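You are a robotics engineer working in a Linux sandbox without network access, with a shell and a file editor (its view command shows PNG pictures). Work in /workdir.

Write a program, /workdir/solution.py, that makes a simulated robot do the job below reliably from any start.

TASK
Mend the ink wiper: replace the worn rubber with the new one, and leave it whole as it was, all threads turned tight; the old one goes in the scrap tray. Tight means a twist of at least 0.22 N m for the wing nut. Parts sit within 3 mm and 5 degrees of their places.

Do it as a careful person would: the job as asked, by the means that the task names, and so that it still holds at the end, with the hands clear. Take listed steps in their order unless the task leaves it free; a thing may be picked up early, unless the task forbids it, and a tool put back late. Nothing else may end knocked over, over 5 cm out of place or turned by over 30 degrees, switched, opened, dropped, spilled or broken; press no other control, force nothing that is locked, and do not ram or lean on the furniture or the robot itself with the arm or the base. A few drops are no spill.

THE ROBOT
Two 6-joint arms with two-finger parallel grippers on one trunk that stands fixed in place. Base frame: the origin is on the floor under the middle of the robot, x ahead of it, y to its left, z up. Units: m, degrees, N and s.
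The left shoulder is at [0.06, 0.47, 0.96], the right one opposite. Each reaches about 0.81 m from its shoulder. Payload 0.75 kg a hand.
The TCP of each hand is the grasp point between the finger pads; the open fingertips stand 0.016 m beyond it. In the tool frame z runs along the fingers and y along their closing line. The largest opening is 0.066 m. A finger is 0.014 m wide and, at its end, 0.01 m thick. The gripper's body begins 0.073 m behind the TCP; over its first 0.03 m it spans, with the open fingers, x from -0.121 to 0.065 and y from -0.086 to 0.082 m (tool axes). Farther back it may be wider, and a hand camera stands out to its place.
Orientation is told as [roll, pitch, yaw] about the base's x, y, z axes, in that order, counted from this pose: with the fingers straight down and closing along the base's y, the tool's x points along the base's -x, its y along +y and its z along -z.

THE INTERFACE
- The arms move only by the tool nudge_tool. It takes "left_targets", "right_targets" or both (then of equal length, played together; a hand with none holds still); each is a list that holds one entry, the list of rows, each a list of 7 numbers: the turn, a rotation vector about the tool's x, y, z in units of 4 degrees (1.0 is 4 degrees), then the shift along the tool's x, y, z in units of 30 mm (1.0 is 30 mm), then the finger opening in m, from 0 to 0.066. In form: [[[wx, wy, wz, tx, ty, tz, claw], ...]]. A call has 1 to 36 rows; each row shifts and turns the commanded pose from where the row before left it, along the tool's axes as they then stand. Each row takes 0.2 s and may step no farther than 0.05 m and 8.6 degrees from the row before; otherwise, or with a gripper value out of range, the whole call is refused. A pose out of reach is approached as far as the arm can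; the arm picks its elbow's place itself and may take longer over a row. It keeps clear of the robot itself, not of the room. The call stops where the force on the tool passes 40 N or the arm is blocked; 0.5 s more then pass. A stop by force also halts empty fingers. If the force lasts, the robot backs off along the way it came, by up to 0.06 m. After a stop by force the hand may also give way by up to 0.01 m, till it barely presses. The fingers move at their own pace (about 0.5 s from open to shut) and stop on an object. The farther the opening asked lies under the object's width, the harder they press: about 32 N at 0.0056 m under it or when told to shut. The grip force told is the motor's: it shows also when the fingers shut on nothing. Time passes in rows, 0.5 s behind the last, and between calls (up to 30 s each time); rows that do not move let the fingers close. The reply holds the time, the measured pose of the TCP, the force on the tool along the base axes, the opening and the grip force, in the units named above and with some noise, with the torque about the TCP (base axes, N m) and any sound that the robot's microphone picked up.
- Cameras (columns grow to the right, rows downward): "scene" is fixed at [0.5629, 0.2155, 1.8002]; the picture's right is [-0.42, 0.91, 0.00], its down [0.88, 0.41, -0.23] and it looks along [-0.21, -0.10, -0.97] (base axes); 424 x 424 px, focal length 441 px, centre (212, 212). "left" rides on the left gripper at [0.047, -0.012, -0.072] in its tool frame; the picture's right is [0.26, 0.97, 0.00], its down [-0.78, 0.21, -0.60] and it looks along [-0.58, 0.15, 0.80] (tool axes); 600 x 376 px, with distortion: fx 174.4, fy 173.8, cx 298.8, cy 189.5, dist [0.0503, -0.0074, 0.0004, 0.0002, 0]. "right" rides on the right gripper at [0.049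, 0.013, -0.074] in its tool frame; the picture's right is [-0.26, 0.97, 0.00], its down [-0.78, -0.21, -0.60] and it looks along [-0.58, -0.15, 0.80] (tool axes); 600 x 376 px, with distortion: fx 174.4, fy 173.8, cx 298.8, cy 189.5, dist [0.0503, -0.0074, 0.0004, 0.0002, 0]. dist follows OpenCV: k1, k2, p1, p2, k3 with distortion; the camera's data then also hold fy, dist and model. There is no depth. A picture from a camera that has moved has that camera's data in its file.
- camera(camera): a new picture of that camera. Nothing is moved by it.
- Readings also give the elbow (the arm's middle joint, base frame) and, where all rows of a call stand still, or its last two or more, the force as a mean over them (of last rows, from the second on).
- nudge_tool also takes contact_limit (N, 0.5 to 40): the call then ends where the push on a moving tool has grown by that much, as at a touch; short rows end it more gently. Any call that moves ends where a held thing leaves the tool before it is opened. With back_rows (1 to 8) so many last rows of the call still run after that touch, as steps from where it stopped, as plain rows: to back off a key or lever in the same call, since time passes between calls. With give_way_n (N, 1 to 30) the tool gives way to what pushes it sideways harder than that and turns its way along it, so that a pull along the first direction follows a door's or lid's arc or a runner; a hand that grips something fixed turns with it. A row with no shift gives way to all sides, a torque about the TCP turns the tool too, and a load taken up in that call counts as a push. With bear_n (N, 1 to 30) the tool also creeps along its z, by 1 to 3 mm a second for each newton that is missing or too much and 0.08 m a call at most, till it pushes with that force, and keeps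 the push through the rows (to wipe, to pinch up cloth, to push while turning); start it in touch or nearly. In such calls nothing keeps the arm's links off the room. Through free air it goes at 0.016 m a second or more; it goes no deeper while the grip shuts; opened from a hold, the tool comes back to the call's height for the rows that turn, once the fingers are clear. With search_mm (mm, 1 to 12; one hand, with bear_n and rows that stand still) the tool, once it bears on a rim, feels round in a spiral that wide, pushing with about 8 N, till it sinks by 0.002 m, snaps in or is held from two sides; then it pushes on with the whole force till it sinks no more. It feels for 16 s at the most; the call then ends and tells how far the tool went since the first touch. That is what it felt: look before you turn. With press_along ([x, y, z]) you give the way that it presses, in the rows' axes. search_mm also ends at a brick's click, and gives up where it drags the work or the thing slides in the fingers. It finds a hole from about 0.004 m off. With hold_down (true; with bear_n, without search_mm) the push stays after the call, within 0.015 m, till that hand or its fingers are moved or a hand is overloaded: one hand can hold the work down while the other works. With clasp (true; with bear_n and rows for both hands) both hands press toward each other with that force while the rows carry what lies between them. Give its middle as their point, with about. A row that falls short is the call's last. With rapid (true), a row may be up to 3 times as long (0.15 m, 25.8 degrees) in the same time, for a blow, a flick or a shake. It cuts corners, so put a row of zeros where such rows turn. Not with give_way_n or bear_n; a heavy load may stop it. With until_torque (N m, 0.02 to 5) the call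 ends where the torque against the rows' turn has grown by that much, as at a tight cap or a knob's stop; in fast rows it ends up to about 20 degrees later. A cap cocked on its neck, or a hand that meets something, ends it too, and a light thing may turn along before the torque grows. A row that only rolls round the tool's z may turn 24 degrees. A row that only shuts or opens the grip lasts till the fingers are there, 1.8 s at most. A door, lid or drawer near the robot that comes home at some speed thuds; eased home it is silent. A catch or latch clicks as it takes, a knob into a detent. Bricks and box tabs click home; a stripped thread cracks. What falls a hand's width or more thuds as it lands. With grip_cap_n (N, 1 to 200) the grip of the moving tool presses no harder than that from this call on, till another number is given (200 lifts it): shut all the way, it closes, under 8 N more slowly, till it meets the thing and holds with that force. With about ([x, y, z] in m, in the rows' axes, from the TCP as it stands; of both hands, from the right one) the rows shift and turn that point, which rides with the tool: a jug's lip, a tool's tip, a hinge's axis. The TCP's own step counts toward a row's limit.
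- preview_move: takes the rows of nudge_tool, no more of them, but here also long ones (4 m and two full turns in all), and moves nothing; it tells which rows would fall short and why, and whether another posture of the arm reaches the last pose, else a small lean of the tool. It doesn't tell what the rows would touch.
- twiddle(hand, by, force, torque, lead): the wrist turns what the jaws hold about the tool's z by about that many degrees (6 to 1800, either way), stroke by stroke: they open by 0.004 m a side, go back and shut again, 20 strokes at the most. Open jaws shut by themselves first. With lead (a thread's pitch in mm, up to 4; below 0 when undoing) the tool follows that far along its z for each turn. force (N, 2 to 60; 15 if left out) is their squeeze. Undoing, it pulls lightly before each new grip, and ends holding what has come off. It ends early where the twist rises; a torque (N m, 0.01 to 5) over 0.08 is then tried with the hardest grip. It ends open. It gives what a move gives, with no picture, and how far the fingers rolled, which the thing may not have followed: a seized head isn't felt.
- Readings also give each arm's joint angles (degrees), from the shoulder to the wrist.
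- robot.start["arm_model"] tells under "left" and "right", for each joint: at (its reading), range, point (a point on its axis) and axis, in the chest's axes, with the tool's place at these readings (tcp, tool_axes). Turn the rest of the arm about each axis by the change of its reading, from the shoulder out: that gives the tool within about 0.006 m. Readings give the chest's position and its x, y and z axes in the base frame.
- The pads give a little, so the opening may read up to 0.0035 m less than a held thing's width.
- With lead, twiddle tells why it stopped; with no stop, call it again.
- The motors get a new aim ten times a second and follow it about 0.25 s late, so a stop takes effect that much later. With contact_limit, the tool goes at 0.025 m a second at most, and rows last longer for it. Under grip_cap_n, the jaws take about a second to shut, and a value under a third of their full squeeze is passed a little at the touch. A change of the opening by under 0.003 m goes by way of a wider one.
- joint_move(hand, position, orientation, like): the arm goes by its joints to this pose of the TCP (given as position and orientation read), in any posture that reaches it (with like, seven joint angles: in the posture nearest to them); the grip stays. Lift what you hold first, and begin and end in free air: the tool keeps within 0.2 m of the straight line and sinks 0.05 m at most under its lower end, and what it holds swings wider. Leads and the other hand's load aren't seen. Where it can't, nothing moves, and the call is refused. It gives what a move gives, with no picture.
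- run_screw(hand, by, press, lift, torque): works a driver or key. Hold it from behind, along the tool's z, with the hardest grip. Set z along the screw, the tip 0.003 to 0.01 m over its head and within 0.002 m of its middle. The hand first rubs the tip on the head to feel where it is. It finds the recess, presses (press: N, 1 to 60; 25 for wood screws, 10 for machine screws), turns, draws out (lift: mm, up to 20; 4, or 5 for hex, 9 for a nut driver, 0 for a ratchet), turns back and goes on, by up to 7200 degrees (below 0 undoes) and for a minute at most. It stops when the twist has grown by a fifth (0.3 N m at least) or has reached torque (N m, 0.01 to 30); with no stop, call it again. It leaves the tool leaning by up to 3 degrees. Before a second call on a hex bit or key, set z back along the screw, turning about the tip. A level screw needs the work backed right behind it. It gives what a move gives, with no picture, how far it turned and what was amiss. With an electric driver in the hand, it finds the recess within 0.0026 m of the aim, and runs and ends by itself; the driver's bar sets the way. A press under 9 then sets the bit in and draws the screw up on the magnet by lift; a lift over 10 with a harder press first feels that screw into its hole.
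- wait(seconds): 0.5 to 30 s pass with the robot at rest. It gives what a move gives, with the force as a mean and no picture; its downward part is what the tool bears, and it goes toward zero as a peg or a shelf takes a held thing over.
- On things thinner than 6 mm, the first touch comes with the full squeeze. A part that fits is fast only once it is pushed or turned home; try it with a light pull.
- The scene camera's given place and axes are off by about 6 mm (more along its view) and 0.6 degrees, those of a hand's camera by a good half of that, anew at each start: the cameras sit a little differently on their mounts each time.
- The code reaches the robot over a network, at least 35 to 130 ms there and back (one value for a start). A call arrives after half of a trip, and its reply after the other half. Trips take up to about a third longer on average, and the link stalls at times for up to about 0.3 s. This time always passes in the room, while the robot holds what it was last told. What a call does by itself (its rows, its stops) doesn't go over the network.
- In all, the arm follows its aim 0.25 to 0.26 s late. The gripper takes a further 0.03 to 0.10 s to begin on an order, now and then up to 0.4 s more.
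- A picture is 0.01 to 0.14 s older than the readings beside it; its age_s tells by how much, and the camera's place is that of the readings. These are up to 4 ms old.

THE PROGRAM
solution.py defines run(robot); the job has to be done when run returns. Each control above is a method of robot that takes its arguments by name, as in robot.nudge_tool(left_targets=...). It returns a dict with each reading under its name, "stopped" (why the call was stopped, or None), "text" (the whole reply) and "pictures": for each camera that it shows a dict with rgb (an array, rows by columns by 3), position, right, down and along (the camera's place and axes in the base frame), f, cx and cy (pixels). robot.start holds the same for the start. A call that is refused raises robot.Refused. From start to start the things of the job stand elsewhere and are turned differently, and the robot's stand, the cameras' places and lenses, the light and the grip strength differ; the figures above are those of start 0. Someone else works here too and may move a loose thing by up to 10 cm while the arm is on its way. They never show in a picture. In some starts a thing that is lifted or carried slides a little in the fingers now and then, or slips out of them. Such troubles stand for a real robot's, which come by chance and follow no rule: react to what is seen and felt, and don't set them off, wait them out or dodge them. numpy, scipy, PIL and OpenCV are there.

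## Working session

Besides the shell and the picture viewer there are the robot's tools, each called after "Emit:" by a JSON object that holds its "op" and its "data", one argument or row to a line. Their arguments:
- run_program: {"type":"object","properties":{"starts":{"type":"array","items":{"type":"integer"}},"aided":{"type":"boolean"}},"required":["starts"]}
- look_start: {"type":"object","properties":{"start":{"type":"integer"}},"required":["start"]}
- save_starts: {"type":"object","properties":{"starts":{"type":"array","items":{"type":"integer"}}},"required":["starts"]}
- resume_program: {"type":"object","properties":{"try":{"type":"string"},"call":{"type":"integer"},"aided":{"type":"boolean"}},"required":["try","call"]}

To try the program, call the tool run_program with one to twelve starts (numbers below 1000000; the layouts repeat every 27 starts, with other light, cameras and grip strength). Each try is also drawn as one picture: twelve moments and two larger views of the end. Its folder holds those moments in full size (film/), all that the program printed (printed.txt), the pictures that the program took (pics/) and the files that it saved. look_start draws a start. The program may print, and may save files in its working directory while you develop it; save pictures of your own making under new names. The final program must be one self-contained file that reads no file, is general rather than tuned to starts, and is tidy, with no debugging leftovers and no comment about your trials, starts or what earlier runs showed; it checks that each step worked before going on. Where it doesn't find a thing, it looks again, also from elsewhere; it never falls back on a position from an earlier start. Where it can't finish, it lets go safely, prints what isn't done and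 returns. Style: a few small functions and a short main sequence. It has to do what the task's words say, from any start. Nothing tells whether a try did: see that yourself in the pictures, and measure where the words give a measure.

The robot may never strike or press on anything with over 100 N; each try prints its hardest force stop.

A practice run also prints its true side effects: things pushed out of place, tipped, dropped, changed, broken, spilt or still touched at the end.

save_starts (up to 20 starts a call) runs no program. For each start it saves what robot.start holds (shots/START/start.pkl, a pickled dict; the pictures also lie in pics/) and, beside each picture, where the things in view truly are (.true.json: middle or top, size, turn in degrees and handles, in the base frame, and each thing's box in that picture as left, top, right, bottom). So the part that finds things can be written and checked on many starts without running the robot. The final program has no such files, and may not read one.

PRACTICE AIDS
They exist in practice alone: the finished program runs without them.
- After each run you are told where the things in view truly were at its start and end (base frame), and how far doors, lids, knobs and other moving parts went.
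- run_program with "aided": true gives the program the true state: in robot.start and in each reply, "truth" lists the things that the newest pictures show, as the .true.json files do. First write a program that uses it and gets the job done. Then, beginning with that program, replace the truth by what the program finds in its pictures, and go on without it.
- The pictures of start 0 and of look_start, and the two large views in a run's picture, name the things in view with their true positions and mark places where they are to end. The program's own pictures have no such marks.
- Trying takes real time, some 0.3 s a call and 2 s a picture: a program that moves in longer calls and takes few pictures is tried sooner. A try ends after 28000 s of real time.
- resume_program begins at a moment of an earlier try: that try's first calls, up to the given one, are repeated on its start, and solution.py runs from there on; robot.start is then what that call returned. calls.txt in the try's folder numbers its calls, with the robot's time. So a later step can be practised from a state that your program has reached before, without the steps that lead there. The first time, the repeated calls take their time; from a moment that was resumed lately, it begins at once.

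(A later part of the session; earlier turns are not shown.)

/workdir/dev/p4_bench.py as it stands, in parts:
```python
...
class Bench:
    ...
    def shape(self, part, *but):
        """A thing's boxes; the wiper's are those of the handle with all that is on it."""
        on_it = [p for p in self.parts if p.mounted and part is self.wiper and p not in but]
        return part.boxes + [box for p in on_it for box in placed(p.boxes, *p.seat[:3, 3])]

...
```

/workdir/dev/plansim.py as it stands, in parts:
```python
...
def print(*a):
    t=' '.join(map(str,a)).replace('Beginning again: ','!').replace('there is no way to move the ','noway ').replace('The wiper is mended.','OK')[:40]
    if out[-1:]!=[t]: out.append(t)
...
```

```bash
cd /workdir/dev; cat p7_nuts.py p8_main.py; cat z_chaos.py z_log.py mkdev.sh ch.sh
```

```text
# ---------------------------------------------------------------- the wing nuts


class Threads(Hands):
    """The hands' work on the wing nuts."""

    def size_up(self, arm, nut, doubt):
        """See how a nut on its stud points and how high it stands; within the doubt, the counted height holds."""
        view, bench = self.inspect(arm, nut), self.bench
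        fit = fit_nut(view, bench.place(nut), 0, 90, bench.bodies(nut), free=(2, 5))
        if fit.share < .3:
            nut.pose, nut.mounted = flat(fit.pose, BENCH), False
            raise Trouble('a wing nut is not on its stud')
        seat = inv(bench.wiper.pose) @ fit.pose
        height = np.clip(nut.seat[2, 3], seat[2, 3] - doubt, seat[2, 3] + doubt)
        nut.seat = flat(seat, max(height, SEATED))

    def over_nut(self, arm, nut, sense, across=0):
        """The tool's pose on a nut's wings that leaves the most roll in this sense; +1 undoes."""
        poses = [self.bench.place(nut) @ turn('z', across) @ grip.pose for grip, in NUT_GRIPS[:2]]
        return min((p for p in poses if abs(arm.roll_for(p)) < ROLL - 3), key=lambda p: sense * arm.roll_for(p))

    def approach(self, nut, sense, across=0):
        """Bring the open fingers of the better arm to just over a nut on its stud."""
        self.examine(nut)
        arm = min(self.arms, key=lambda a: nut_effort(a, self.bench.place(nut)))
        if np.isinf(nut_effort(arm, self.bench.place(nut))):
            raise NoWay('a wing nut is out of reach')
        self.use(arm)
        target = arm.rolled(self.over_nut(arm, nut, sense), 0)
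        for height in (.045, .024):
            arm.travel(arm.toward(target, target[2, 3] + height), AROUND, target[2, 3] + height)
            self.size_up(arm, nut, .002)
            target = self.over_nut(arm, nut, sense, across)
        arm.centre(target)
        return arm

    def stroke(self, arm, nut, sense, look, **options):
        """Grip a nut by its wing tips and give it up to half a turn; tell whether the torque limit ended that."""
        arm.face(self.over_nut(arm, nut, sense), AROUND)
        if look:
            self.size_up(arm, nut, .001)
        if arm.alight(self.over_nut(arm, nut, sense), .0008):
            raise Trouble('the fingers met something over a wing nut')
        self.close_on(arm, nut, WINGS)
        return self.wind(arm, nut, np.clip(arm.roll + 180 * sense, -160, 160), **options)

    def wind(self, arm, nut, end, **options):
        """Roll the held nut on its thread, pressing the wiper down, and keep count of its height."""
        start = arm.roll
        arm.press(10 if nut.seat[2, 3] < FREE - .002 else 5)
        stopped = arm.spin(end, 0, **options)
        nut.seat = shift(z=PITCH * (arm.roll - start) / 360) @ nut.seat @ turn('z', arm.roll - start)
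        arm.hold = inv(arm.pose) @ self.bench.place(nut)
        return stopped

    def comes_off(self, arm, nut):
        """Try whether the held nut lifts off its stud; if the wiper comes along, set it down again."""
        arm.press(0)
        arm.creep(shift(z=.008) @ arm.pose)
        nut.mounted = False
        self.inspect(arm, self.bench.wiper)
        nut.pose = arm.pose @ arm.hold
        nut.mounted = (inv(self.bench.wiper.pose) @ nut.pose)[2, 3] < FREE + .004
        if nut.mounted:
            arm.creep(shift(z=-.008) @ arm.pose)
        return not nut.mounted

    def unscrew(self, nut):
        """Turn a nut till it comes off in the fingers."""
        arm = self.approach(nut, 1)
        for count in range(30):
            self.stroke(arm, nut, 1, count % 3 == 1 or nut.seat[2, 3] > FREE - .0012)
            if (nut.seat[2, 3] > FREE - .0003 or count > 15) and self.comes_off(arm, nut):
                return self.lift(arm, .006)
            arm.grip(AROUND)
        raise Trouble('a wing nut does not come off')

    def perch(self, arm, stud):
        """Set the held nut on its stud; tell whether it comes to rest as high as it should if it is held right."""
        wiper = self.bench.wiper
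        self.hover(arm, shift(z=.035) @ stud, FAIR)
        self.hover(arm, shift(z=.012) @ stud)
        for _ in range(4):
            self.hover(arm, shift(z=.004) @ stud)
            arm.creep(arm.aim(wiper.pose @ stud @ shift(z=-.005)), .002)
            self.regard(arm, self.inspect(arm, wiper))
            miss = np.abs((inv(wiper.pose @ stud) @ arm.pose @ arm.hold)[:3, 3])
            if miss[2] > .0035 or miss[:2].max() < .001:
                break
        return miss[2] < .0035

    def start_nut(self, arm):
        """Give the held nut a first long turn on its stud and pull at it; unless it holds, lay it down for a new grip."""
        nut, wiper = arm.held, self.bench.wiper
        stud = shift(nut.seat[0, 3], 0, FREE)
        tools = (inv(wiper.pose) @ arm.rolled(wiper.pose @ stud @ inv(arm.hold), roll) for roll in (150, 110, 70))
        tool = next(t for t in tools if t[0, 0] * np.sign(stud[0, 3]) > -.8)  # its camera sees the wiper's end
        stud = stud @ turn('z', heading(tool @ arm.hold))
        if self.perch(arm, stud):
            nut.seat, nut.mounted = stud, True
            self.wind(arm, nut, -160, pace=12)
            if not self.comes_off(arm, nut):
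                return self.let_go(arm)
        arm.creep(shift(z=.008) @ arm.pose)
        nut.pose = arm.pose @ arm.hold
        self.lay(arm, next_leg(self.bench, self.arms, nut, True).goal)

    def run_down(self, nut):
        """Turn a nut down its stud till it meets the bar."""
        arm = self.approach(nut, -1)
        for count in range(24):
            late = nut.seat[2, 3] < SEATED + .0017
            stopped = self.stroke(arm, nut, -1, count % 2 == 0, pace=7 if late else 22, until_torque=.12)
            arm.grip(AROUND)
            if stopped and nut.seat[2, 3] < SEATED + .002:
                return arm.creep(shift(z=.016) @ arm.pose, .004)
            if count > 5 and nut.seat[2, 3] > FREE - .0016:
                break
        raise Trouble('a wing nut does not run down its thread')

    def tighten(self, nut):
        """Grip a nut across its wings, lean on its hub, and turn till the wrist's give shows ample torque."""
        nut.seat = flat(nut.seat, SEATED)
        arm = self.approach(nut, -1, 90)
        target = self.over_nut(arm, nut, -1, 90)
        arm.grip(.01)
        arm.creep(target, .002)
        self.close_on(arm, nut, .005)
        arm.press(17)
        for _ in range(30):
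            arm.send([arm.command - np.radians([0, 0, 0, 0, 0, 2])])
            if arm.roll - np.degrees(arm.command[5]) > 2.4:
                break
        else:
            raise Trouble('a wing nut does not get tight')
        arm.spin(np.degrees(arm.command[5]) - 8, 0, pace=3)
        self.let_go(arm)
        nut.tight = True
# ---------------------------------------------------------------- the repair


class Job(Threads):
    """The steps of the repair; each may be begun again after a mishap."""

    def bring(self, part, done, park=False):
        """Move a part toward its end, or with park out of the way, leg by leg till it is seen to be done."""
        for _ in range(8):
            if not self.holds(part):
                self.examine(part)
                if done():
                    return
                leg = next_leg(self.bench, self.arms, part, park)
                self.take(leg.arm, part, leg.grip)
            if self.holds(part):
                leg = next_leg(self.bench, self.arms, part, park)
                if not leg.last:
                    self.lay(leg.arm, leg.goal)
                else:
                    (self.scrap if part is self.bench.worn else self.start_nut if part.boxes is NUT else self.seat)(leg.arm)
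                if not self.holds(part) and done():
                    return
        raise Trouble(f'the {part.name} does not get to its place')

    def put_by(self, part):
        if part.boxes is NUT and part.mounted:
            self.unscrew(part)
        self.bring(part, lambda: self.bench.apart(part, .02 if part is self.bench.new else .004), park=True)

    def throw_out(self, part):
        self.bring(part, self.bench.scrapped)

    def remove(self, part):
        """Throw a part out; while other parts are in the way of that, put it by."""
        try:
            self.throw_out(part)
        except NoWay:
            self.put_by(part)

    def fit(self, part):
        self.bring(part, lambda: part.mounted)

    def fasten(self, nut):
        if nut.mounted and nut.seat[2, 3] > SEATED + .002:
            self.unscrew(nut)
        if not nut.mounted:
            self.fit(nut)
        self.run_down(nut)
        self.tighten(nut)

    def make_room(self, part, rank):
        """Lay aside another loose part: of those near this one or near the middle of the bench, the one of this rank."""
        bench, places = self.bench, (self.bench.place(part), shift(self.bench.edge + .07, 0, BENCH))
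        loose = [p for p in (bench.new, bench.bar, *bench.nuts) if not p.mounted and p is not part]
        if loose:
            other = sorted(loose, key=lambda p: min(gap(p.pose, place) for place in places))[rank % len(loose)]
            old = other.pose
            self.bring(other, lambda: gap(other.pose, old) > .05, park=True)

    def free_hands(self):
        """After a mishap, open the fingers unless they still carry something, and raise them."""
        for arm in self.arms:
            if arm.held and not arm.held.mounted:
                arm.held.pose = flat(arm.pose @ arm.hold, BENCH)
            if not arm.held or arm.held.mounted or arm.width < .015:
                arm.grip(arm.opening or min(max(arm.width + SLACK, .02), OPEN))
            if arm.pose[2, 3] < CRUISE - .01:
                arm.creep(shift(z=.024) @ arm.pose, .004)
                arm.go(arm.toward(arm.pose, max(CRUISE, arm.pose[2, 3])), pace=.015)

    def set_down(self):
        """Lay down what a hand still carries."""
        if arm := self.holder:
            part = arm.held
            self.lay(arm, part.pose if part.seat is None else next_leg(self.bench, self.arms, part, True).goal)

    def lower(self):
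        """As a last resort, let what a hand still carries down where it is."""
        if arm := self.holder:
            arm.creep(shift(z=BENCH + TIP - arm.pose[2, 3]) @ arm.pose)
            self.let_go(arm)

    def persist(self, step, part, cost=None):
        """Do a step on a part after a fresh look and with the wiper at hand; after a mishap, begin it again."""
        blocked = 0
        for attempt in range(10):
            try:
                if attempt:
                    self.free_hands()
                    if attempt % 2 == 0 or not self.holds(part):
                        self.set_down()
                self.survey(self.bench.wiper, part)
                if blocked and not self.holder:
                    self.make_room(part, blocked - 1)
                if cost and not self.holder:
                    self.shift_wiper(cost)
                step(part)
                for arm in self.arms:
                    arm.snags.clear()
                return
            except (Trouble, self.robot.Refused) as trouble:
                print('Beginning again:', trouble)
                blocked = blocked + 1 if isinstance(trouble, NoWay) else 0
                for arm in self.arms:
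                    arm.snags.append(arm.pose)
        raise Trouble(f'the work on the {part.name} keeps failing')

    def withdraw(self):
        """Let go of everything and take the hands away."""
        for action in (self.free_hands, self.set_down, self.lower, self.free_hands, self.retire):
            try:
                action()
            except (Trouble, self.robot.Refused) as trouble:
                print('While withdrawing:', trouble)


def run(robot):
    job = Job(robot)
    bench, arms = job.bench, job.arms
    steps = [*((job.put_by, nut) for nut in bench.nuts), (job.put_by, bench.bar), (job.remove, bench.worn),
             (job.fit, bench.new), (job.fit, bench.bar), *((job.fasten, nut) for nut in bench.nuts),
             (job.throw_out, bench.worn)]
    try:
        job.survey(bench.wiper, bench.tray, bench.new)
        home = bench.wiper.pose
        if not bench.apart(bench.new, .02):
            job.persist(job.put_by, bench.new)
        while steps:
            parts = list(dict.fromkeys(part for _, part in steps[:-1]))
            job.persist(*steps[0], parts and (lambda poses: station_cost(bench, arms, parts, poses)))
            steps.pop(0)
        job.persist(job.examine, bench.wiper, lambda poses: np.array([200 * gap(p, home) + angle(p, home) / 4 for p in poses]))
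        print('The wiper is mended.')
    except (Trouble, robot.Refused) as trouble:
        print(f'Stopped: {trouble}. Not done:', ', '.join(f'{step.__name__} {part.name}' for step, part in steps))
    job.withdraw()
# ---- practice only: let strips fall on purpose, to try the recovery
RNG=[None]; DROPS={}
_go=Arm.go
def go(self,target,opening=None,pace=.03):
    p=self.held
    if RNG[0] is None: RNG[0]=np.random.default_rng(int(abs(self.read[0,3])*1e6))
    if p and p.seat is not None and p.boxes is not NUT and J[0] and DROPS.get(p.name,0)<{'worn rubber':3,'new rubber':2,'clamp bar':1}[p.name]:
        b=J[0].bench; A,B=self.pose,target
        for part in RNG[0].permutation(np.linspace(.1,1,10)):
            P=blend(A,B,part); H=P@self.hold; pts=apply(H,footprint(p.boxes))
            over=np.mean(under(relief([(b.shape(b.wiper),b.wiper.pose),(TRAY[1:],b.tray.pose)],0),pts)>BENCH+.005)
            if H[2,3]>BENCH+.045 and over>.08 and pts[:,0].mean()>b.edge+.02 and RNG[0].random()<.12:
                DROPS[p.name]=DROPS.get(p.name,0)+1
                _go(self,P,None,pace); log('CHAOS drop',p.name,six(inv(b.wiper.pose)@self.pose@self.hold))
                hold=self.hold; self.grip(min(self.width+.006,OPEN)); self.grip(0); self.held,self.hold=p,hold; self.adrift=True
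                raise Trouble('dropped on purpose')
    _go(self,target,opening,pace)
Arm.go=go
# ---- development logging (not part of the final program)
import pickle, functools, time as _time, traceback
np.set_printoptions(suppress=True,linewidth=220,precision=1)
LOG=open('log.txt','w'); DEPTH=[0]; J=[None]; SHOTS=[]; SENDS=[]; CALLS=[0]; TRUTH={}; LAST=[None]; CLOCK=[0]
def six(T): return np.r_[T[:3,3]*1000,np.degrees(rotvec(T))].round(1)
def log(*a): LOG.write(f'{CLOCK[0]:4.0f} c{CALLS[0]:<4d}'+' '*DEPTH[0]+' '.join(map(str,a))+'\n'); LOG.flush()
def nm(x): return x.side if isinstance(x,Arm) else x.name+('' if x.boxes is not NUT else str(int(x.seat[0,3]>0))) if isinstance(x,Part) else f'g{x.cost:.1f}' if isinstance(x,Grip) else str(x) if isinstance(x,(int,float,bool)) else getattr(x,'__name__','')
def tpose(t):
    dy={'wiper handle':None,'worn rubber':.0115,'new rubber':.0115}.get(t['name'],0)
    return shift(*t['centre'])@turn('z',t['yaw'])@shift(y=dy or 0)
def trs(*names): return ' '.join(f"{t['name'].split()[0]}{(np.array(t['centre'])*1000).round(1)}y{t.get('yaw')}t{t.get('tilt')}" for n in names for t in TRUTH.get(n,[]))
class Spy:
    def __init__(s,r): s.r=r; s.start=SAVED['start'] if RESUME else r.start; s.Refused=r.Refused
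    def __getattr__(s,k):
        f=getattr(s.r,k)
        def g(**kw):
            CALLS[0]+=1; rep=f(**kw); LAST[0]=rep; CLOCK[0]=rep.get('t',CLOCK[0])
            if rep.get('truth'):
                for n in {t['name'] for t in rep['truth']}: TRUTH[n]=[t for t in rep['truth'] if t['name']==n]
            if rep.get('stopped'): log('STOP',rep['stopped'][:110])
            for l in rep.get('text','').split('\n'):
                if 'sound' in l or 'heard' in l: log('SOUND',l[:100])
            return rep
        return g
def traced(cls,name,after=None,before=True):
    f=getattr(cls,name)
    @functools.wraps(f)
    def g(self,*a,**k):
        if before: log(name,*[nm(x) for x in a]); DEPTH[0]+=1
        try: r=f(self,*a,**k)
        except Trouble as e:
            if not getattr(e,'told',0): log('TROUBLE',e); e.told=1
            raise
        finally: DEPTH[0]-=before
        if after: log(name,'->',after(self,r,*a))
        return r
    setattr(cls,name,g)
for n in 'survey take lay scrap seat examine unscrew start_nut run_down tighten approach free_hands'.split(): traced(Job,n)
_persist=Job.persist
def persist(self,step,part,cost=None):
    J[0]=self; STEP[0]+=1
    if RESUME and STEP[0]<SAVED['step']: return
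    if RESUME and STEP[0]==SAVED['step']:
        for p,d in zip(self.bench.parts,SAVED['parts']): p.__dict__.update(d)
        for a,d in zip(self.arms,SAVED['arms']): a.__dict__.update(d)
        self.bench.edge=SAVED['edge']; CALLS[0]=SAVED['call']
    pickle.dump(dict(step=STEP[0],call=CALLS[0],edge=self.bench.edge,first=FIRST,start={k:v for k,v in self.robot.start.items() if k!='truth'},parts=[{k:getattr(p,k) for k in('pose','seat','mounted','tight')} for p in self.bench.parts],arms=[{k:getattr(a,k) for k in('skew','offset','bias','mount','adrift','anchored','calibrated','command','opening','q','read','width')} for a in self.arms]),open(f'state{CALLS[0]}.pkl','wb'))
    log('=====',step.__name__,nm(part)); return _persist(self,step,part,cost)
Job.persist=persist
STEP=[0]; FIRST=[]; SAVED=pickle.load(open(RESUME,'rb')) if RESUME else None
_survey=Job.survey
def survey(self,*s):
    if RESUME and not STEP[0]:
        for p,q in zip(self.bench.parts,SAVED['first']): p.pose=q
    else: _survey(self,*s)
    if not FIRST: FIRST.extend(p.pose for p in self.bench.parts)
Job.survey=survey
def plain(x): return [plain(y) for y in x] if isinstance(x,(list,tuple)) else {k:plain(v) for k,v in x.items()} if isinstance(x,dict) else x
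FIT=[None]
_fe,_fn=fit_edges,fit_nut
def fit_edges(*a,**k): f=_fe(*a,**k); FIT.append(f); return f
def fit_nut(*a,**k): f=_fn(*a,**k); FIT.append(f); return f
def best():
    fs=[f for f in FIT if f]; FIT.clear()
    if not fs: return ''
    f=max(fs,key=lambda f:f.share*f.count); return f's{f.share:.2f} n{f.count:.0f} k{len(fs)}'+('' if f.doubt is None else f' d{(f.doubt[:3]*1000).round(2).tolist()}')
_locate=Bench.locate
def locate(self,view,part,others,*a):
    FIT.clear(); SHOTS[-1]['fits'].append(('locate',part.name,self.shape(part),part.pose,others,view.pose))
    try: p=_locate(self,view,part,others,*a)
    except Trouble: log('locate failed',nm(part),best()); raise
    SHOTS[-1]['found'].append((self.shape(part),p,view.pose)); log('locate',nm(part),six(inv(part.pose)@p),best(),*([six(p)[[0,1,2,5]],trs(part.name)] if part is not self.wiper else [])); return p
Bench.locate=locate
_regard=Job.regard
def regard(self,arm,view):
    FIT.clear(); h=arm.hold; SHOTS[-1]['fits'].append(('regard',arm.held.name,self.bench.shape(arm.held),arm.pose@h,self.others(arm,arm.held),view.pose))
    try: _regard(self,arm,view)
    finally:
        SHOTS[-1]['found'].append((self.bench.shape(arm.held),arm.pose@arm.hold,view.pose))
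        log('regard',six(inv(h)@arm.hold),best(),'rel',six(inv(self.bench.wiper.pose)@arm.pose@arm.hold),'true',rel(arm.held))
Job.regard=regard
def rel(part):
    if 'wiper handle' not in TRUTH or part.name not in TRUTH: return ''
    w=TRUTH['wiper handle'][0]; W=shift(*w['centre'][:2],BENCH)@turn('z',w['yaw'])@shift(y=-.02375)
    return ' '.join(f"{six(inv(W)@tpose(t))[[0,1,2,5]]}t{t['tilt']}" for t in TRUTH[part.name])
traced(Job,'size_up',lambda s,r,arm,nut,d: f'{six(nut.seat)[[2,5]]} fit z {(FIT[-1].pose[2,3]-BENCH)*1000:.1f} s{FIT[-1].share:.2f} true {rel(nut)}',False)
traced(Job,'wind',lambda s,r,arm,nut,*a: f'{r} roll {arm.roll:.0f} z {nut.seat[2,3]*1000:.1f} w{arm.width*1000:.1f} T{arm.reply[arm.side+"_torque"][2]} F{arm.reply[arm.side+"_wrist_force"]}',False)
traced(Job,'close_on',lambda s,r,arm,*a: f'w{arm.width*1000:.1f}',False) if 0 else None
traced(Job,'comes_off',lambda s,r,arm,nut: f'{r} {six(inv(s.bench.wiper.pose)@nut.pose)} true {rel(nut)}',False)
traced(Job,'check_seat',lambda s,r,arm,p: f'{p.mounted} {six(inv(s.bench.wiper.pose)@p.pose)} true {rel(p)}',False)
traced(Job,'let_go',lambda s,r,arm: '',False)
_let=Job.let_go
def let_go(self,arm):
    log('release lead',round(arm.roll-np.degrees(arm.command[5]),2),'T',arm.reply[arm.side+'_torque'][2],'F',arm.reply[arm.side+'_wrist_force'],'w',arm.width); _let.__wrapped__(self,arm)
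Job.let_go=let_go
_close=Job.close_on
def close_on(self,arm,part,width):
    try: _close(self,arm,part,width)
    finally:
        if not (part.boxes is NUT and part.mounted and width>.01 and arm.held): log('closed',f'w{arm.width*1000:.1f}',six(inv(self.bench.place(part))@arm.pose)[:3])
Job.close_on=close_on
_creep=Arm.creep
def creep(self,target,pace=.003):
    z=self.pose[2,3]; r=_creep(self,target,pace); log('creep',f'{(z-BENCH)*1000:.1f}>{(self.pose[2,3]-BENCH)*1000:.1f} of {(target[2,3]-BENCH)*1000:.1f}','TOUCH' if r else '',(self.miss(target)*(1000,1000,57)).round(1),f'tilt{np.degrees(np.arccos(min(1,self.pose[:3,2]@target[:3,2]))):.1f} b{np.degrees(self.bias[1:3]).round(2).tolist()}'); return r
Arm.creep=creep
_look=Arm.look
def look(self):
    v=_look(self); SHOTS.append(dict(call=CALLS[0],side=self.side,tool=self.pose,mount=self.mount,width=self.width,fits=[],found=[],truth=LAST[0].get('truth'))); return v
Arm.look=look
traced(Arm,'calibrate',lambda s,r: f'{s.calibrated}',False)
_wl=wiper_leg
def wiper_leg(bench,arms,cost):
    r=_wl(bench,arms,cost)
    if r: log('wiper_leg',nm(r.arm),nm(r.grip),six(inv(bench.wiper.pose)@r.goal))
    return r
_nl=next_leg
def next_leg(bench,arms,part,park=False,*a):
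    if a: log('tight spots')
    r=_nl(bench,arms,part,park,*a); log('leg',nm(r.arm),nm(r.grip),six(r.goal)[[0,1,2,5]],r.last); return r
_upd=Bench.update
def update(self,view,parts):
    old=[p.pose for p in parts]; m=_upd(self,view,parts)
    for p,o in zip(parts,old):
        if p.pose is not o: log('update',nm(p),six(p.pose)[[0,1,2,5]],trs(p.name))
    if m: log('missing',*map(nm,m))
    return m
Bench.update=update
_send=Arm.send
def send(self,commands,opening=None,**o):
    r=_send(self,commands,opening,**o); import sys
    SENDS.append(dict(call=CALLS[0],t=CLOCK[0],by=sys._getframe(1).f_code.co_name,side=self.side,command=self.command,q=self.q,J=self.forward(self.q)[1],F=self.reply[self.side+'_wrist_force'],T=self.reply[self.side+'_torque'],load=self.load,sag=self.sag(self.q),bias=self.bias.copy(),z=self.pose[2,3],held=self.held.name if self.held else ''))
    if DETAIL and self.pose[2,3]<BENCH+.065 and J[0]:
        import sys; w=TRUTH['wiper handle'][0]
        log('  .',sys._getframe(1).f_code.co_name,((self.pose[:3,3]-(0,0,BENCH))*1000).round(1),'lean',(self.pose[:2,2]*57.3).round(1),f'r{self.roll:.0f} w{self.width*1000:.0f} lead',np.degrees(self.command-self.q).round(2).tolist(),'F',self.reply[self.side+'_wrist_force'],'W',(np.array(w['centre'])*1000).round(1),w['yaw'],w['tilt'])
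    return r
Arm.send=send
_run=run
def run(robot):
    t=_time.time()
    try: _run(Spy(robot))
    except KeyboardInterrupt: pass
    except Exception: log(traceback.format_exc()[-900:]); print('crashed')
    log('END real',round(_time.time()-t)); pickle.dump(plain(SHOTS),open('shots.pkl','wb')); pickle.dump(SENDS,open('sends.pkl','wb'))
#!/bin/bash
# usage: mkdev.sh [resume state file or -] [detail 0/1] [extra files]
cd /workdir/dev; r=${1:--}; [ "$r" = - ] && echo "RESUME=None" > z_cfg.py || echo "RESUME='/workdir/runs/$r'" > z_cfg.py; echo "DETAIL=${2:-0}" >> z_cfg.py
./mk.sh p1_base.py p2_vision.py p2b_fingers.py p2c_nut.py p3_arm.py p4_bench.py p5_plan.py p6_job.py p7_nuts.py p8_main.py z_cfg.py z_log.py "${@:3}"; python lint.py
#!/bin/bash
# usage: ch.sh run_start from-pattern lines
grep -E "CHAOS|TROUBLE|=====|locate (worn|new|clamp|scrap|failed)|update|missing|leg |closed|regard|STOP|check_seat|tight spots|TOUCH" /workdir/runs/$1/log.txt | awk '{$1=$1};1' | sed -E 's/ d\[[^]]*\]//; s/ +/ /g; s/\[ /[/g; s/ \]/]/g; s/\.([] ])/\1/g' | cut -d' ' -f2- | awk -v a=$2 -v b=$3 '{c=substr($1,2)+0} c>=a && c<=b' | cut -c1-${4:-170}
```

```bash
cd /workdir/dev; cat show2.py dbg.py | head -90; ./ch.sh 028_start38 430 520 200 | head -40
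```

```text
import sys,subprocess,cv2,numpy as np
ims=[]
for a in sys.argv[1:]:
    r,c=a.split(':'); n,s=r.split('_'); subprocess.run(['python','show.py',f'{int(n):03d}_start{s}',c],check=True); im=cv2.imread('a.png'); cv2.putText(im,r,(90,25),0,.8,(0,255,255),2); ims.append(cv2.resize(im,None,fx=.8,fy=.8,interpolation=cv2.INTER_AREA))
cols=min(len(ims),2 if len(ims)<5 else 3)
while len(ims)%cols: ims.append(ims[0]*0)
cv2.imwrite('a.png',np.vstack([np.hstack(ims[i:i+cols]) for i in range(0,len(ims),cols)]))
import pickle,sys,glob,json
for f in ('p1_base.py','p2_vision.py','p2b_fingers.py','p2c_nut.py','p3_arm.py','p4_bench.py','p5_plan.py'): exec(open('/workdir/dev/'+f).read())
np.set_printoptions(suppress=True,linewidth=200,precision=2)
def toolpose(rep,h): return shift(*rep[h+'_position'])@turn('xyz',rep[h+'_orientation'])@DOWN
def overlay(view,bodies,sc=3,im=None,crop=True,pad=25):
    if im is None: im=cv2.resize(np.clip(view.rgb[:,:,::-1],0,255).astype(np.uint8),None,fx=sc,fy=sc,interpolation=cv2.INTER_CUBIC)
    al=[]
    for k,(boxes,pose) in enumerate(bodies):
        P,n,ch,alone=expected_edges(view,boxes,pose,[b for j,b in enumerate(bodies) if j!=k])
        P=P[:,:3]
        if not len(P): continue
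        uv=view.pixels(apply(pose,P)); off,met=snap(view,uv,n,ch,2); al.append(uv)
        for q,m,o in zip(uv,met,off):
            cv2.circle(im,tuple(np.round(((q+.5)*sc-.5)*16).astype(int)),20,(255,0,0) if m and abs(o)<1 else (0,0,255) if m else (255,0,255),-1,cv2.LINE_AA,4)
    if crop and al:
        al=np.vstack(al); lo=np.maximum(al.min(0)-pad,0)*sc; hi=(al.max(0)+pad)*sc
        im=im[int(lo[1]):int(hi[1]),int(lo[0]):int(hi[0])]
    return im
def sheet(ims,cols,out='/workdir/dev/a.png',size=None):
    if size: ims=[cv2.resize(i,None,fx=min(size/i.shape[0],size/i.shape[1]),fy=min(size/i.shape[0],size/i.shape[1]),interpolation=cv2.INTER_AREA) for i in ims]
    H=max(i.shape[0] for i in ims);W=max(i.shape[1] for i in ims)
    ims=[cv2.copyMakeBorder(i,0,H-i.shape[0],0,W-i.shape[1],0) for i in ims]
    while len(ims)%cols: ims.append(ims[0]*0)
    cv2.imwrite(out,np.vstack([np.hstack(ims[i:i+cols]) for i in range(0,len(ims),cols)]))
def six(T): return np.r_[T[:3,3]*1000,np.degrees(rotvec(T))]
def load(path):
    d=json.load(open(path[:-4]+'.json')); d['rgb']=cv2.imread(path)[:,:,::-1]; return View(d)
c440 closed w25.3 [-7.1 0.4 17.1]
c449 regard [-0.2 -0 -1.4 0.7 -0.4 -0] s0.93 n127 k4 rel [1.1 1.7 41.4 0.8 -0.5 0.2] true [1.4 1.8 45 0]t0
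c449 leg left g0.0 [457.8 180 750 -165] False
c451 CHAOS drop clamp bar [-44.1 22.6 66.7 0.6 -0.2 -21.4]
c455 TROUBLE dropped on purpose
c463 missing clamp bar
c465 missing clamp bar
c469 missing clamp bar
c473 missing clamp bar
c477 missing clamp bar
c481 locate failed clamp bar s0.44 n87 k52
c481 TROUBLE the clamp bar is not where it was
c488 missing clamp bar
c490 missing clamp bar
c494 missing clamp bar
c498 missing clamp bar
c502 missing clamp bar
c506 locate failed clamp bar s0.39 n59 k52
c506 TROUBLE the clamp bar is not where it was
c513 missing clamp bar
c515 missing clamp bar
c519 missing clamp bar
```

```bash
cd /workdir/dev; ls ../runs/028_start38 | head -20; ls ../runs/028_start38/pics | awk -F_ '$1+0>=455 && $1+0<=482' | grep png; cat show.py; python - <<'E'
import cv2,glob,numpy as np
fs=[f for f in sorted(glob.glob('/workdir/runs/028_start38/pics/*.png'))]
print(len(fs), fs[:5])
E
```

```text
calls.txt
film
film.png
log.txt
pics
printed.txt
sends.pkl
shots.pkl
solution.py
state230.pkl
state416.pkl
state5.pkl
459_right.png
463_scene.png
465_left.png
467_left.png
469_left.png
exec(open('/workdir/dev/dbg.py').read())
run=sys.argv[1]; S=pickle.load(open(f'/workdir/runs/{run}/shots.pkl','rb')); ims=[]
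pics=sorted(glob.glob(f'/workdir/runs/{run}/pics/*_*.png'),key=lambda p:int(p.split('/')[-1].split('_')[0]))
def B(bs): return [Box(*b) for b in bs]
def getview(s):
    own=[p for p in pics if p.endswith(s['side']+'.png') and not p.split('/')[-1].startswith('000')]
    v=load(own[[x['call'] for x in S if x['side']==s['side']].index(s['call'])]); v.pose=s['tool']@s['mount']; mask_fingers(v,s['tool'],s['width']); return v
if __name__=='__main__' and len(sys.argv)>2:
  for c in map(int,sys.argv[2:]):
    s=[x for x in S if x['call']==c][0]; v=getview(s); im=cv2.resize(np.clip(v.rgb[:,:,::-1],0,255).astype(np.uint8),None,fx=2,fy=2,interpolation=cv2.INTER_CUBIC)
    for k,(kind,name,boxes,guess,others,vp) in enumerate(s['fits']):
        v.pose=vp; pose=s['found'][k][1] if k<len(s['found']) else guess; boxes=B(boxes); others=[(B(b),p) for b,p in others]
        if name=='wing nut':
            o=nut_outline(v,pose,np.zeros(2),im.shape[:2],2); cv2.drawContours(im,cv2.findContours(o,1,1)[0],-1,(0,255,0),1); continue
        P,n,ch,al=expected_edges(v,boxes,pose,others)
        P=P[:,:3]
        if not len(P): continue
        uv=v.pixels(apply(pose,P)); off,met=snap(v,uv,n,ch,2)
        for q,m,o in zip(uv,met,off): cv2.circle(im,tuple(np.round(((q+.5)*2-.5)*16).astype(int)),20,(255,0,0) if m and abs(o)<1 else (0,0,255) if m else (255,0,255),-1,cv2.LINE_AA,4)
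    im=im[100:,200:1000].copy(); cv2.putText(im,str(c),(5,25),0,.8,(0,255,255),2); ims.append(im)
  sheet(ims,2 if len(ims)>1 else 1)
104 ['/workdir/runs/028_start38/pics/000_left.png', '/workdir/runs/028_start38/pics/000_right.png', '/workdir/runs/028_start38/pics/000_scene.png', '/workdir/runs/028_start38/pics/006_scene.png', '/workdir/runs/028_start38/pics/007_scene.png']
```

```bash
cd /workdir/dev; python show.py 028_start38 481 506; python - <<'E'
import cv2,numpy as np
a=cv2.imread('/workdir/dev/a.png'); b=cv2.imread('/workdir/runs/028_start38/pics/463_scene.png'); b=cv2.resize(b,(a.shape[0],a.shape[0]))
cv2.imwrite('/workdir/dev/a.png',cv2.resize(np.hstack([a,b]),None,fx=.85,fy=.85,interpolation=cv2.INTER_AREA))
E
```

```text
(no output)
```

View /workdir/dev/a.png

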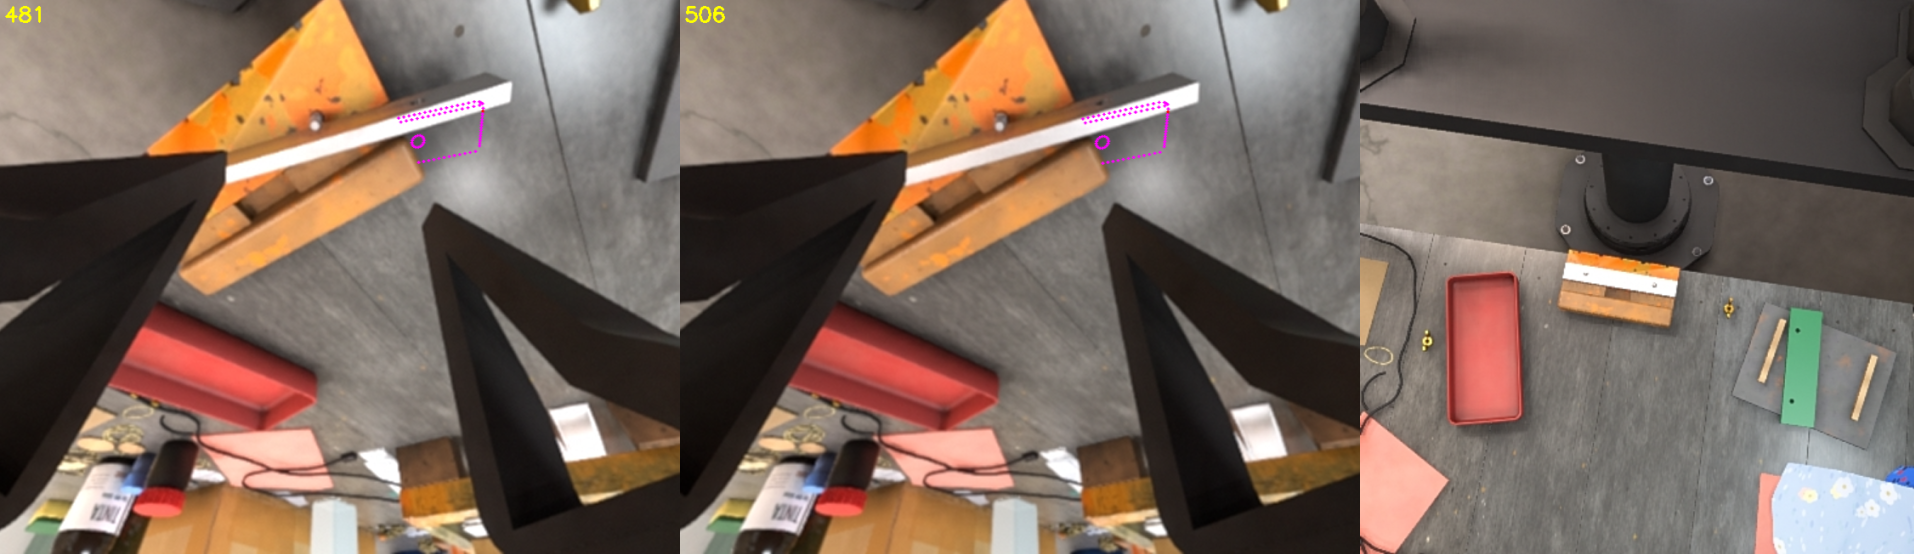

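```bash
cd /workdir/dev; ./ch.sh 028_start46 490 760 200 | grep -v missing | head -44
```

```text
c505 closed w48.9 [14.2 -11.7 20.2]
c517 regard [1.4 -0.5 -0.3 -0.3 -0.1 0.2] s0.89 n103 k4 rel [1.2 -0.2 39.5 -0.6 -0.5 0.2] true [1 -0.2 43 0]t1
c517 leg right g1.1 [401.6 -189.1 758 -168] True
c517 leg right g1.1 [401.6 -189.1 758 -168] True
c518 CHAOS drop worn rubber [0.9 -0.7 53.1 -0.6 -0.3 0.3]
c522 TROUBLE dropped on purpose
c532 locate worn rubber [-1.9 9.1 30.7 50.6 -0.3 -1.3] s0.57 n79 k52 [431.3 94.6 780.7 -123.6] worn[421 100 773]y-132.0t56
c532 check_seat -> False [-1.4 8.7 30.7 50.6 -0.2 -1] true [0.5 -1.6 23 -1]t56
c532 leg right g6.7 [401.6 -189.1 758 -168] True
c536 locate worn rubber [-24.5 -18.8 -6.4 -21.9 1.1 1.6] s0.56 n142 k52 [443.4 117.1 762.3 -128.9] worn[421 100 773]y-132.0t56
c541 locate worn rubber [27.6 -6.8 6.3 3.8 -39.1 173.3] s0.65 n88 k52 [418.2 102.7 764.5 42.3] worn[421 100 773]y-132.0t56
c541 check_seat -> False [1.6 -6.4 14.5 5.5 -81.5 159.4] true [0.5 -1.6 23 -1]t56
c541 leg right g8.4 [396.9 -166.6 758 12] True
c545 locate worn rubber [26.2 0.1 -9.8 -3.4 41.8 -172.6] s0.58 n132 k52 [441.9 117.1 760.3 -129] worn[421 100 773]y-132.0t56
c550 locate worn rubber [28.2 14 16.1 25.4 2.5 -3.6] s0.64 n80 k52 [426.8 92.6 780.9 -123.6] worn[421 100 773]y-132.0t56
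c550 check_seat -> False [3.1 6.9 30.9 52.3 4.2 -1.9] true [0.5 -1.6 23 -1]t56
c550 leg right g6.4 [401.6 -189.1 758 -168] True
c554 locate worn rubber [-32 -39.5 2.7 4 -32.2 -173.3] s0.59 n129 k52 [431 135.5 753.8 46.8] worn[421 100 773]y-132.0t56
c559 locate worn rubber [-30.5 -34.2 10 4 39.9 174.1] s0.66 n99 k52 [428.5 96.7 780.2 -120.6] worn[421 100 773]y-132.0t56
c559 check_seat -> False [-1 5.2 30.2 57.2 -1.5 -1] true [0.5 -1.6 23 -1]t56
c559 leg right g8.7 [401.6 -189.1 758 -168] True
c563 locate worn rubber [-4.1 -34.1 6.5 -6.8 -40.7 -174.4] s0.61 n138 k52 [414.1 116.2 754.9 47.1] worn[421 100 773]y-132.0t56
c568 locate worn rubber [-7.6 -11.5 -9 -5.4 3.8 -1.6] s0.57 n100 k52 [420 101 752.9 44] worn[421 100 773]y-132.0t56
c568 check_seat -> False [1.6 -3.9 2.9 -1.5 -55.7 169.9] true [0.5 -1.6 23 -1]t56
c568 leg right g3.8 [396.9 -166.6 758 12] True
c572 locate worn rubber [1.2 -12.2 5.9 2.2 8.1 -178.2] s0.61 n134 k52 [425.4 97.5 764.9 -128.4] worn[421 100 773]y-132.0t56
c577 locate worn rubber [-6.2 8 11.9 31.2 -5.9 0.2] s0.55 n82 k52 [430.2 101.6 779.1 -117.6] worn[421 100 773]y-132.0t56
c577 check_seat -> False [-5.7 3.2 29.1 62.4 -5.8 -0.6] true [0.5 -1.6 23 -1]t56
c577 leg left g7.5 [316.8 -30 750 -90] False
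c579 locate worn rubber [7.7 6.9 -5.8 -3.7 4.8 -4.1] s0.67 n122 k52 [430.5 90.4 783.2 -120.7] worn[421 100 773]y-132.0t56
c581 locate worn rubber [0.3 -1.5 1 -0.8 0.3 -0.2] s0.61 n87 k52 [429.2 91.4 782.4 -121.1] worn[421 100 773]y-132.0t56
c592 creep 50.4>31.9 of 26.0 TOUCH [0.4 -0.7 -0.4] tilt1.1 b[0.18, 0.06]
c601 creep 35.3>31.5 of 24.0 TOUCH [-0.8 0.8 -0.5] tilt1.4 b[0.12, 0.08]
c610 creep 39.1>36.2 of 28.0 TOUCH [-0.4 -0.7 -0] tilt1.3 b[0.17, 0.06]
c610 TROUBLE the fingers met something over the worn rubber
c628 locate worn rubber [-3.8 -30.4 0.4 1.1 -0.7 -177.8] s0.61 n93 k52 [420.7 106.1 757 42.4] worn[423 99 773]y-131.0t57
c628 check_seat -> False [-2.5 -6.9 7 -0.9 -86.5 157.5] true [-0.3 0.5 23 0]t57
c628 leg right g9.0 [396.9 -166.6 758 12] True
c632 locate worn rubber [21.6 -14.5 -2.7 2.6 36.7 -174.9] s0.60 n145 k52 [442.9 114.8 767.7 -127] worn[423 99 773]y-131.0t57
c637 locate worn rubber [23.6 -13.8 -1.5 0.1 39.1 -175.6] s0.60 n86 k52 [419.3 104.2 758.8 44] worn[423 99 773]y-131.0t57
c637 check_seat -> False [-0.2 -6.6 8.8 -0.9 87.9 -155.4] true [-0.3 0.5 23 0]t57
c637 leg right g9.3 [396.9 -166.6 758 12] True
c641 locate worn rubber [-2.7 0.6 14 65.1 -2.2 0.1] s0.62 n130 k52 [408.3 110.5 765.5 49.4] worn[423 99 773]y-131.0t57
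c646 locate worn rubber [-2.1 -75 11.4 1.3 5.4 177.2] s0.84 n114 k52 [464.4 59.5 768.8 -133.2] worn[423 99 773]y-131.0t57
```

```bash
cd /workdir/dev; ./mkdev.sh - 0; tail -3 ../solution.py
```

```text
undefined set()
unused [] []
    log('END real',round(_time.time()-t)); pickle.dump(plain(SHOTS),open('shots.pkl','wb')); pickle.dump(SENDS,open('sends.pkl','wb'))
```

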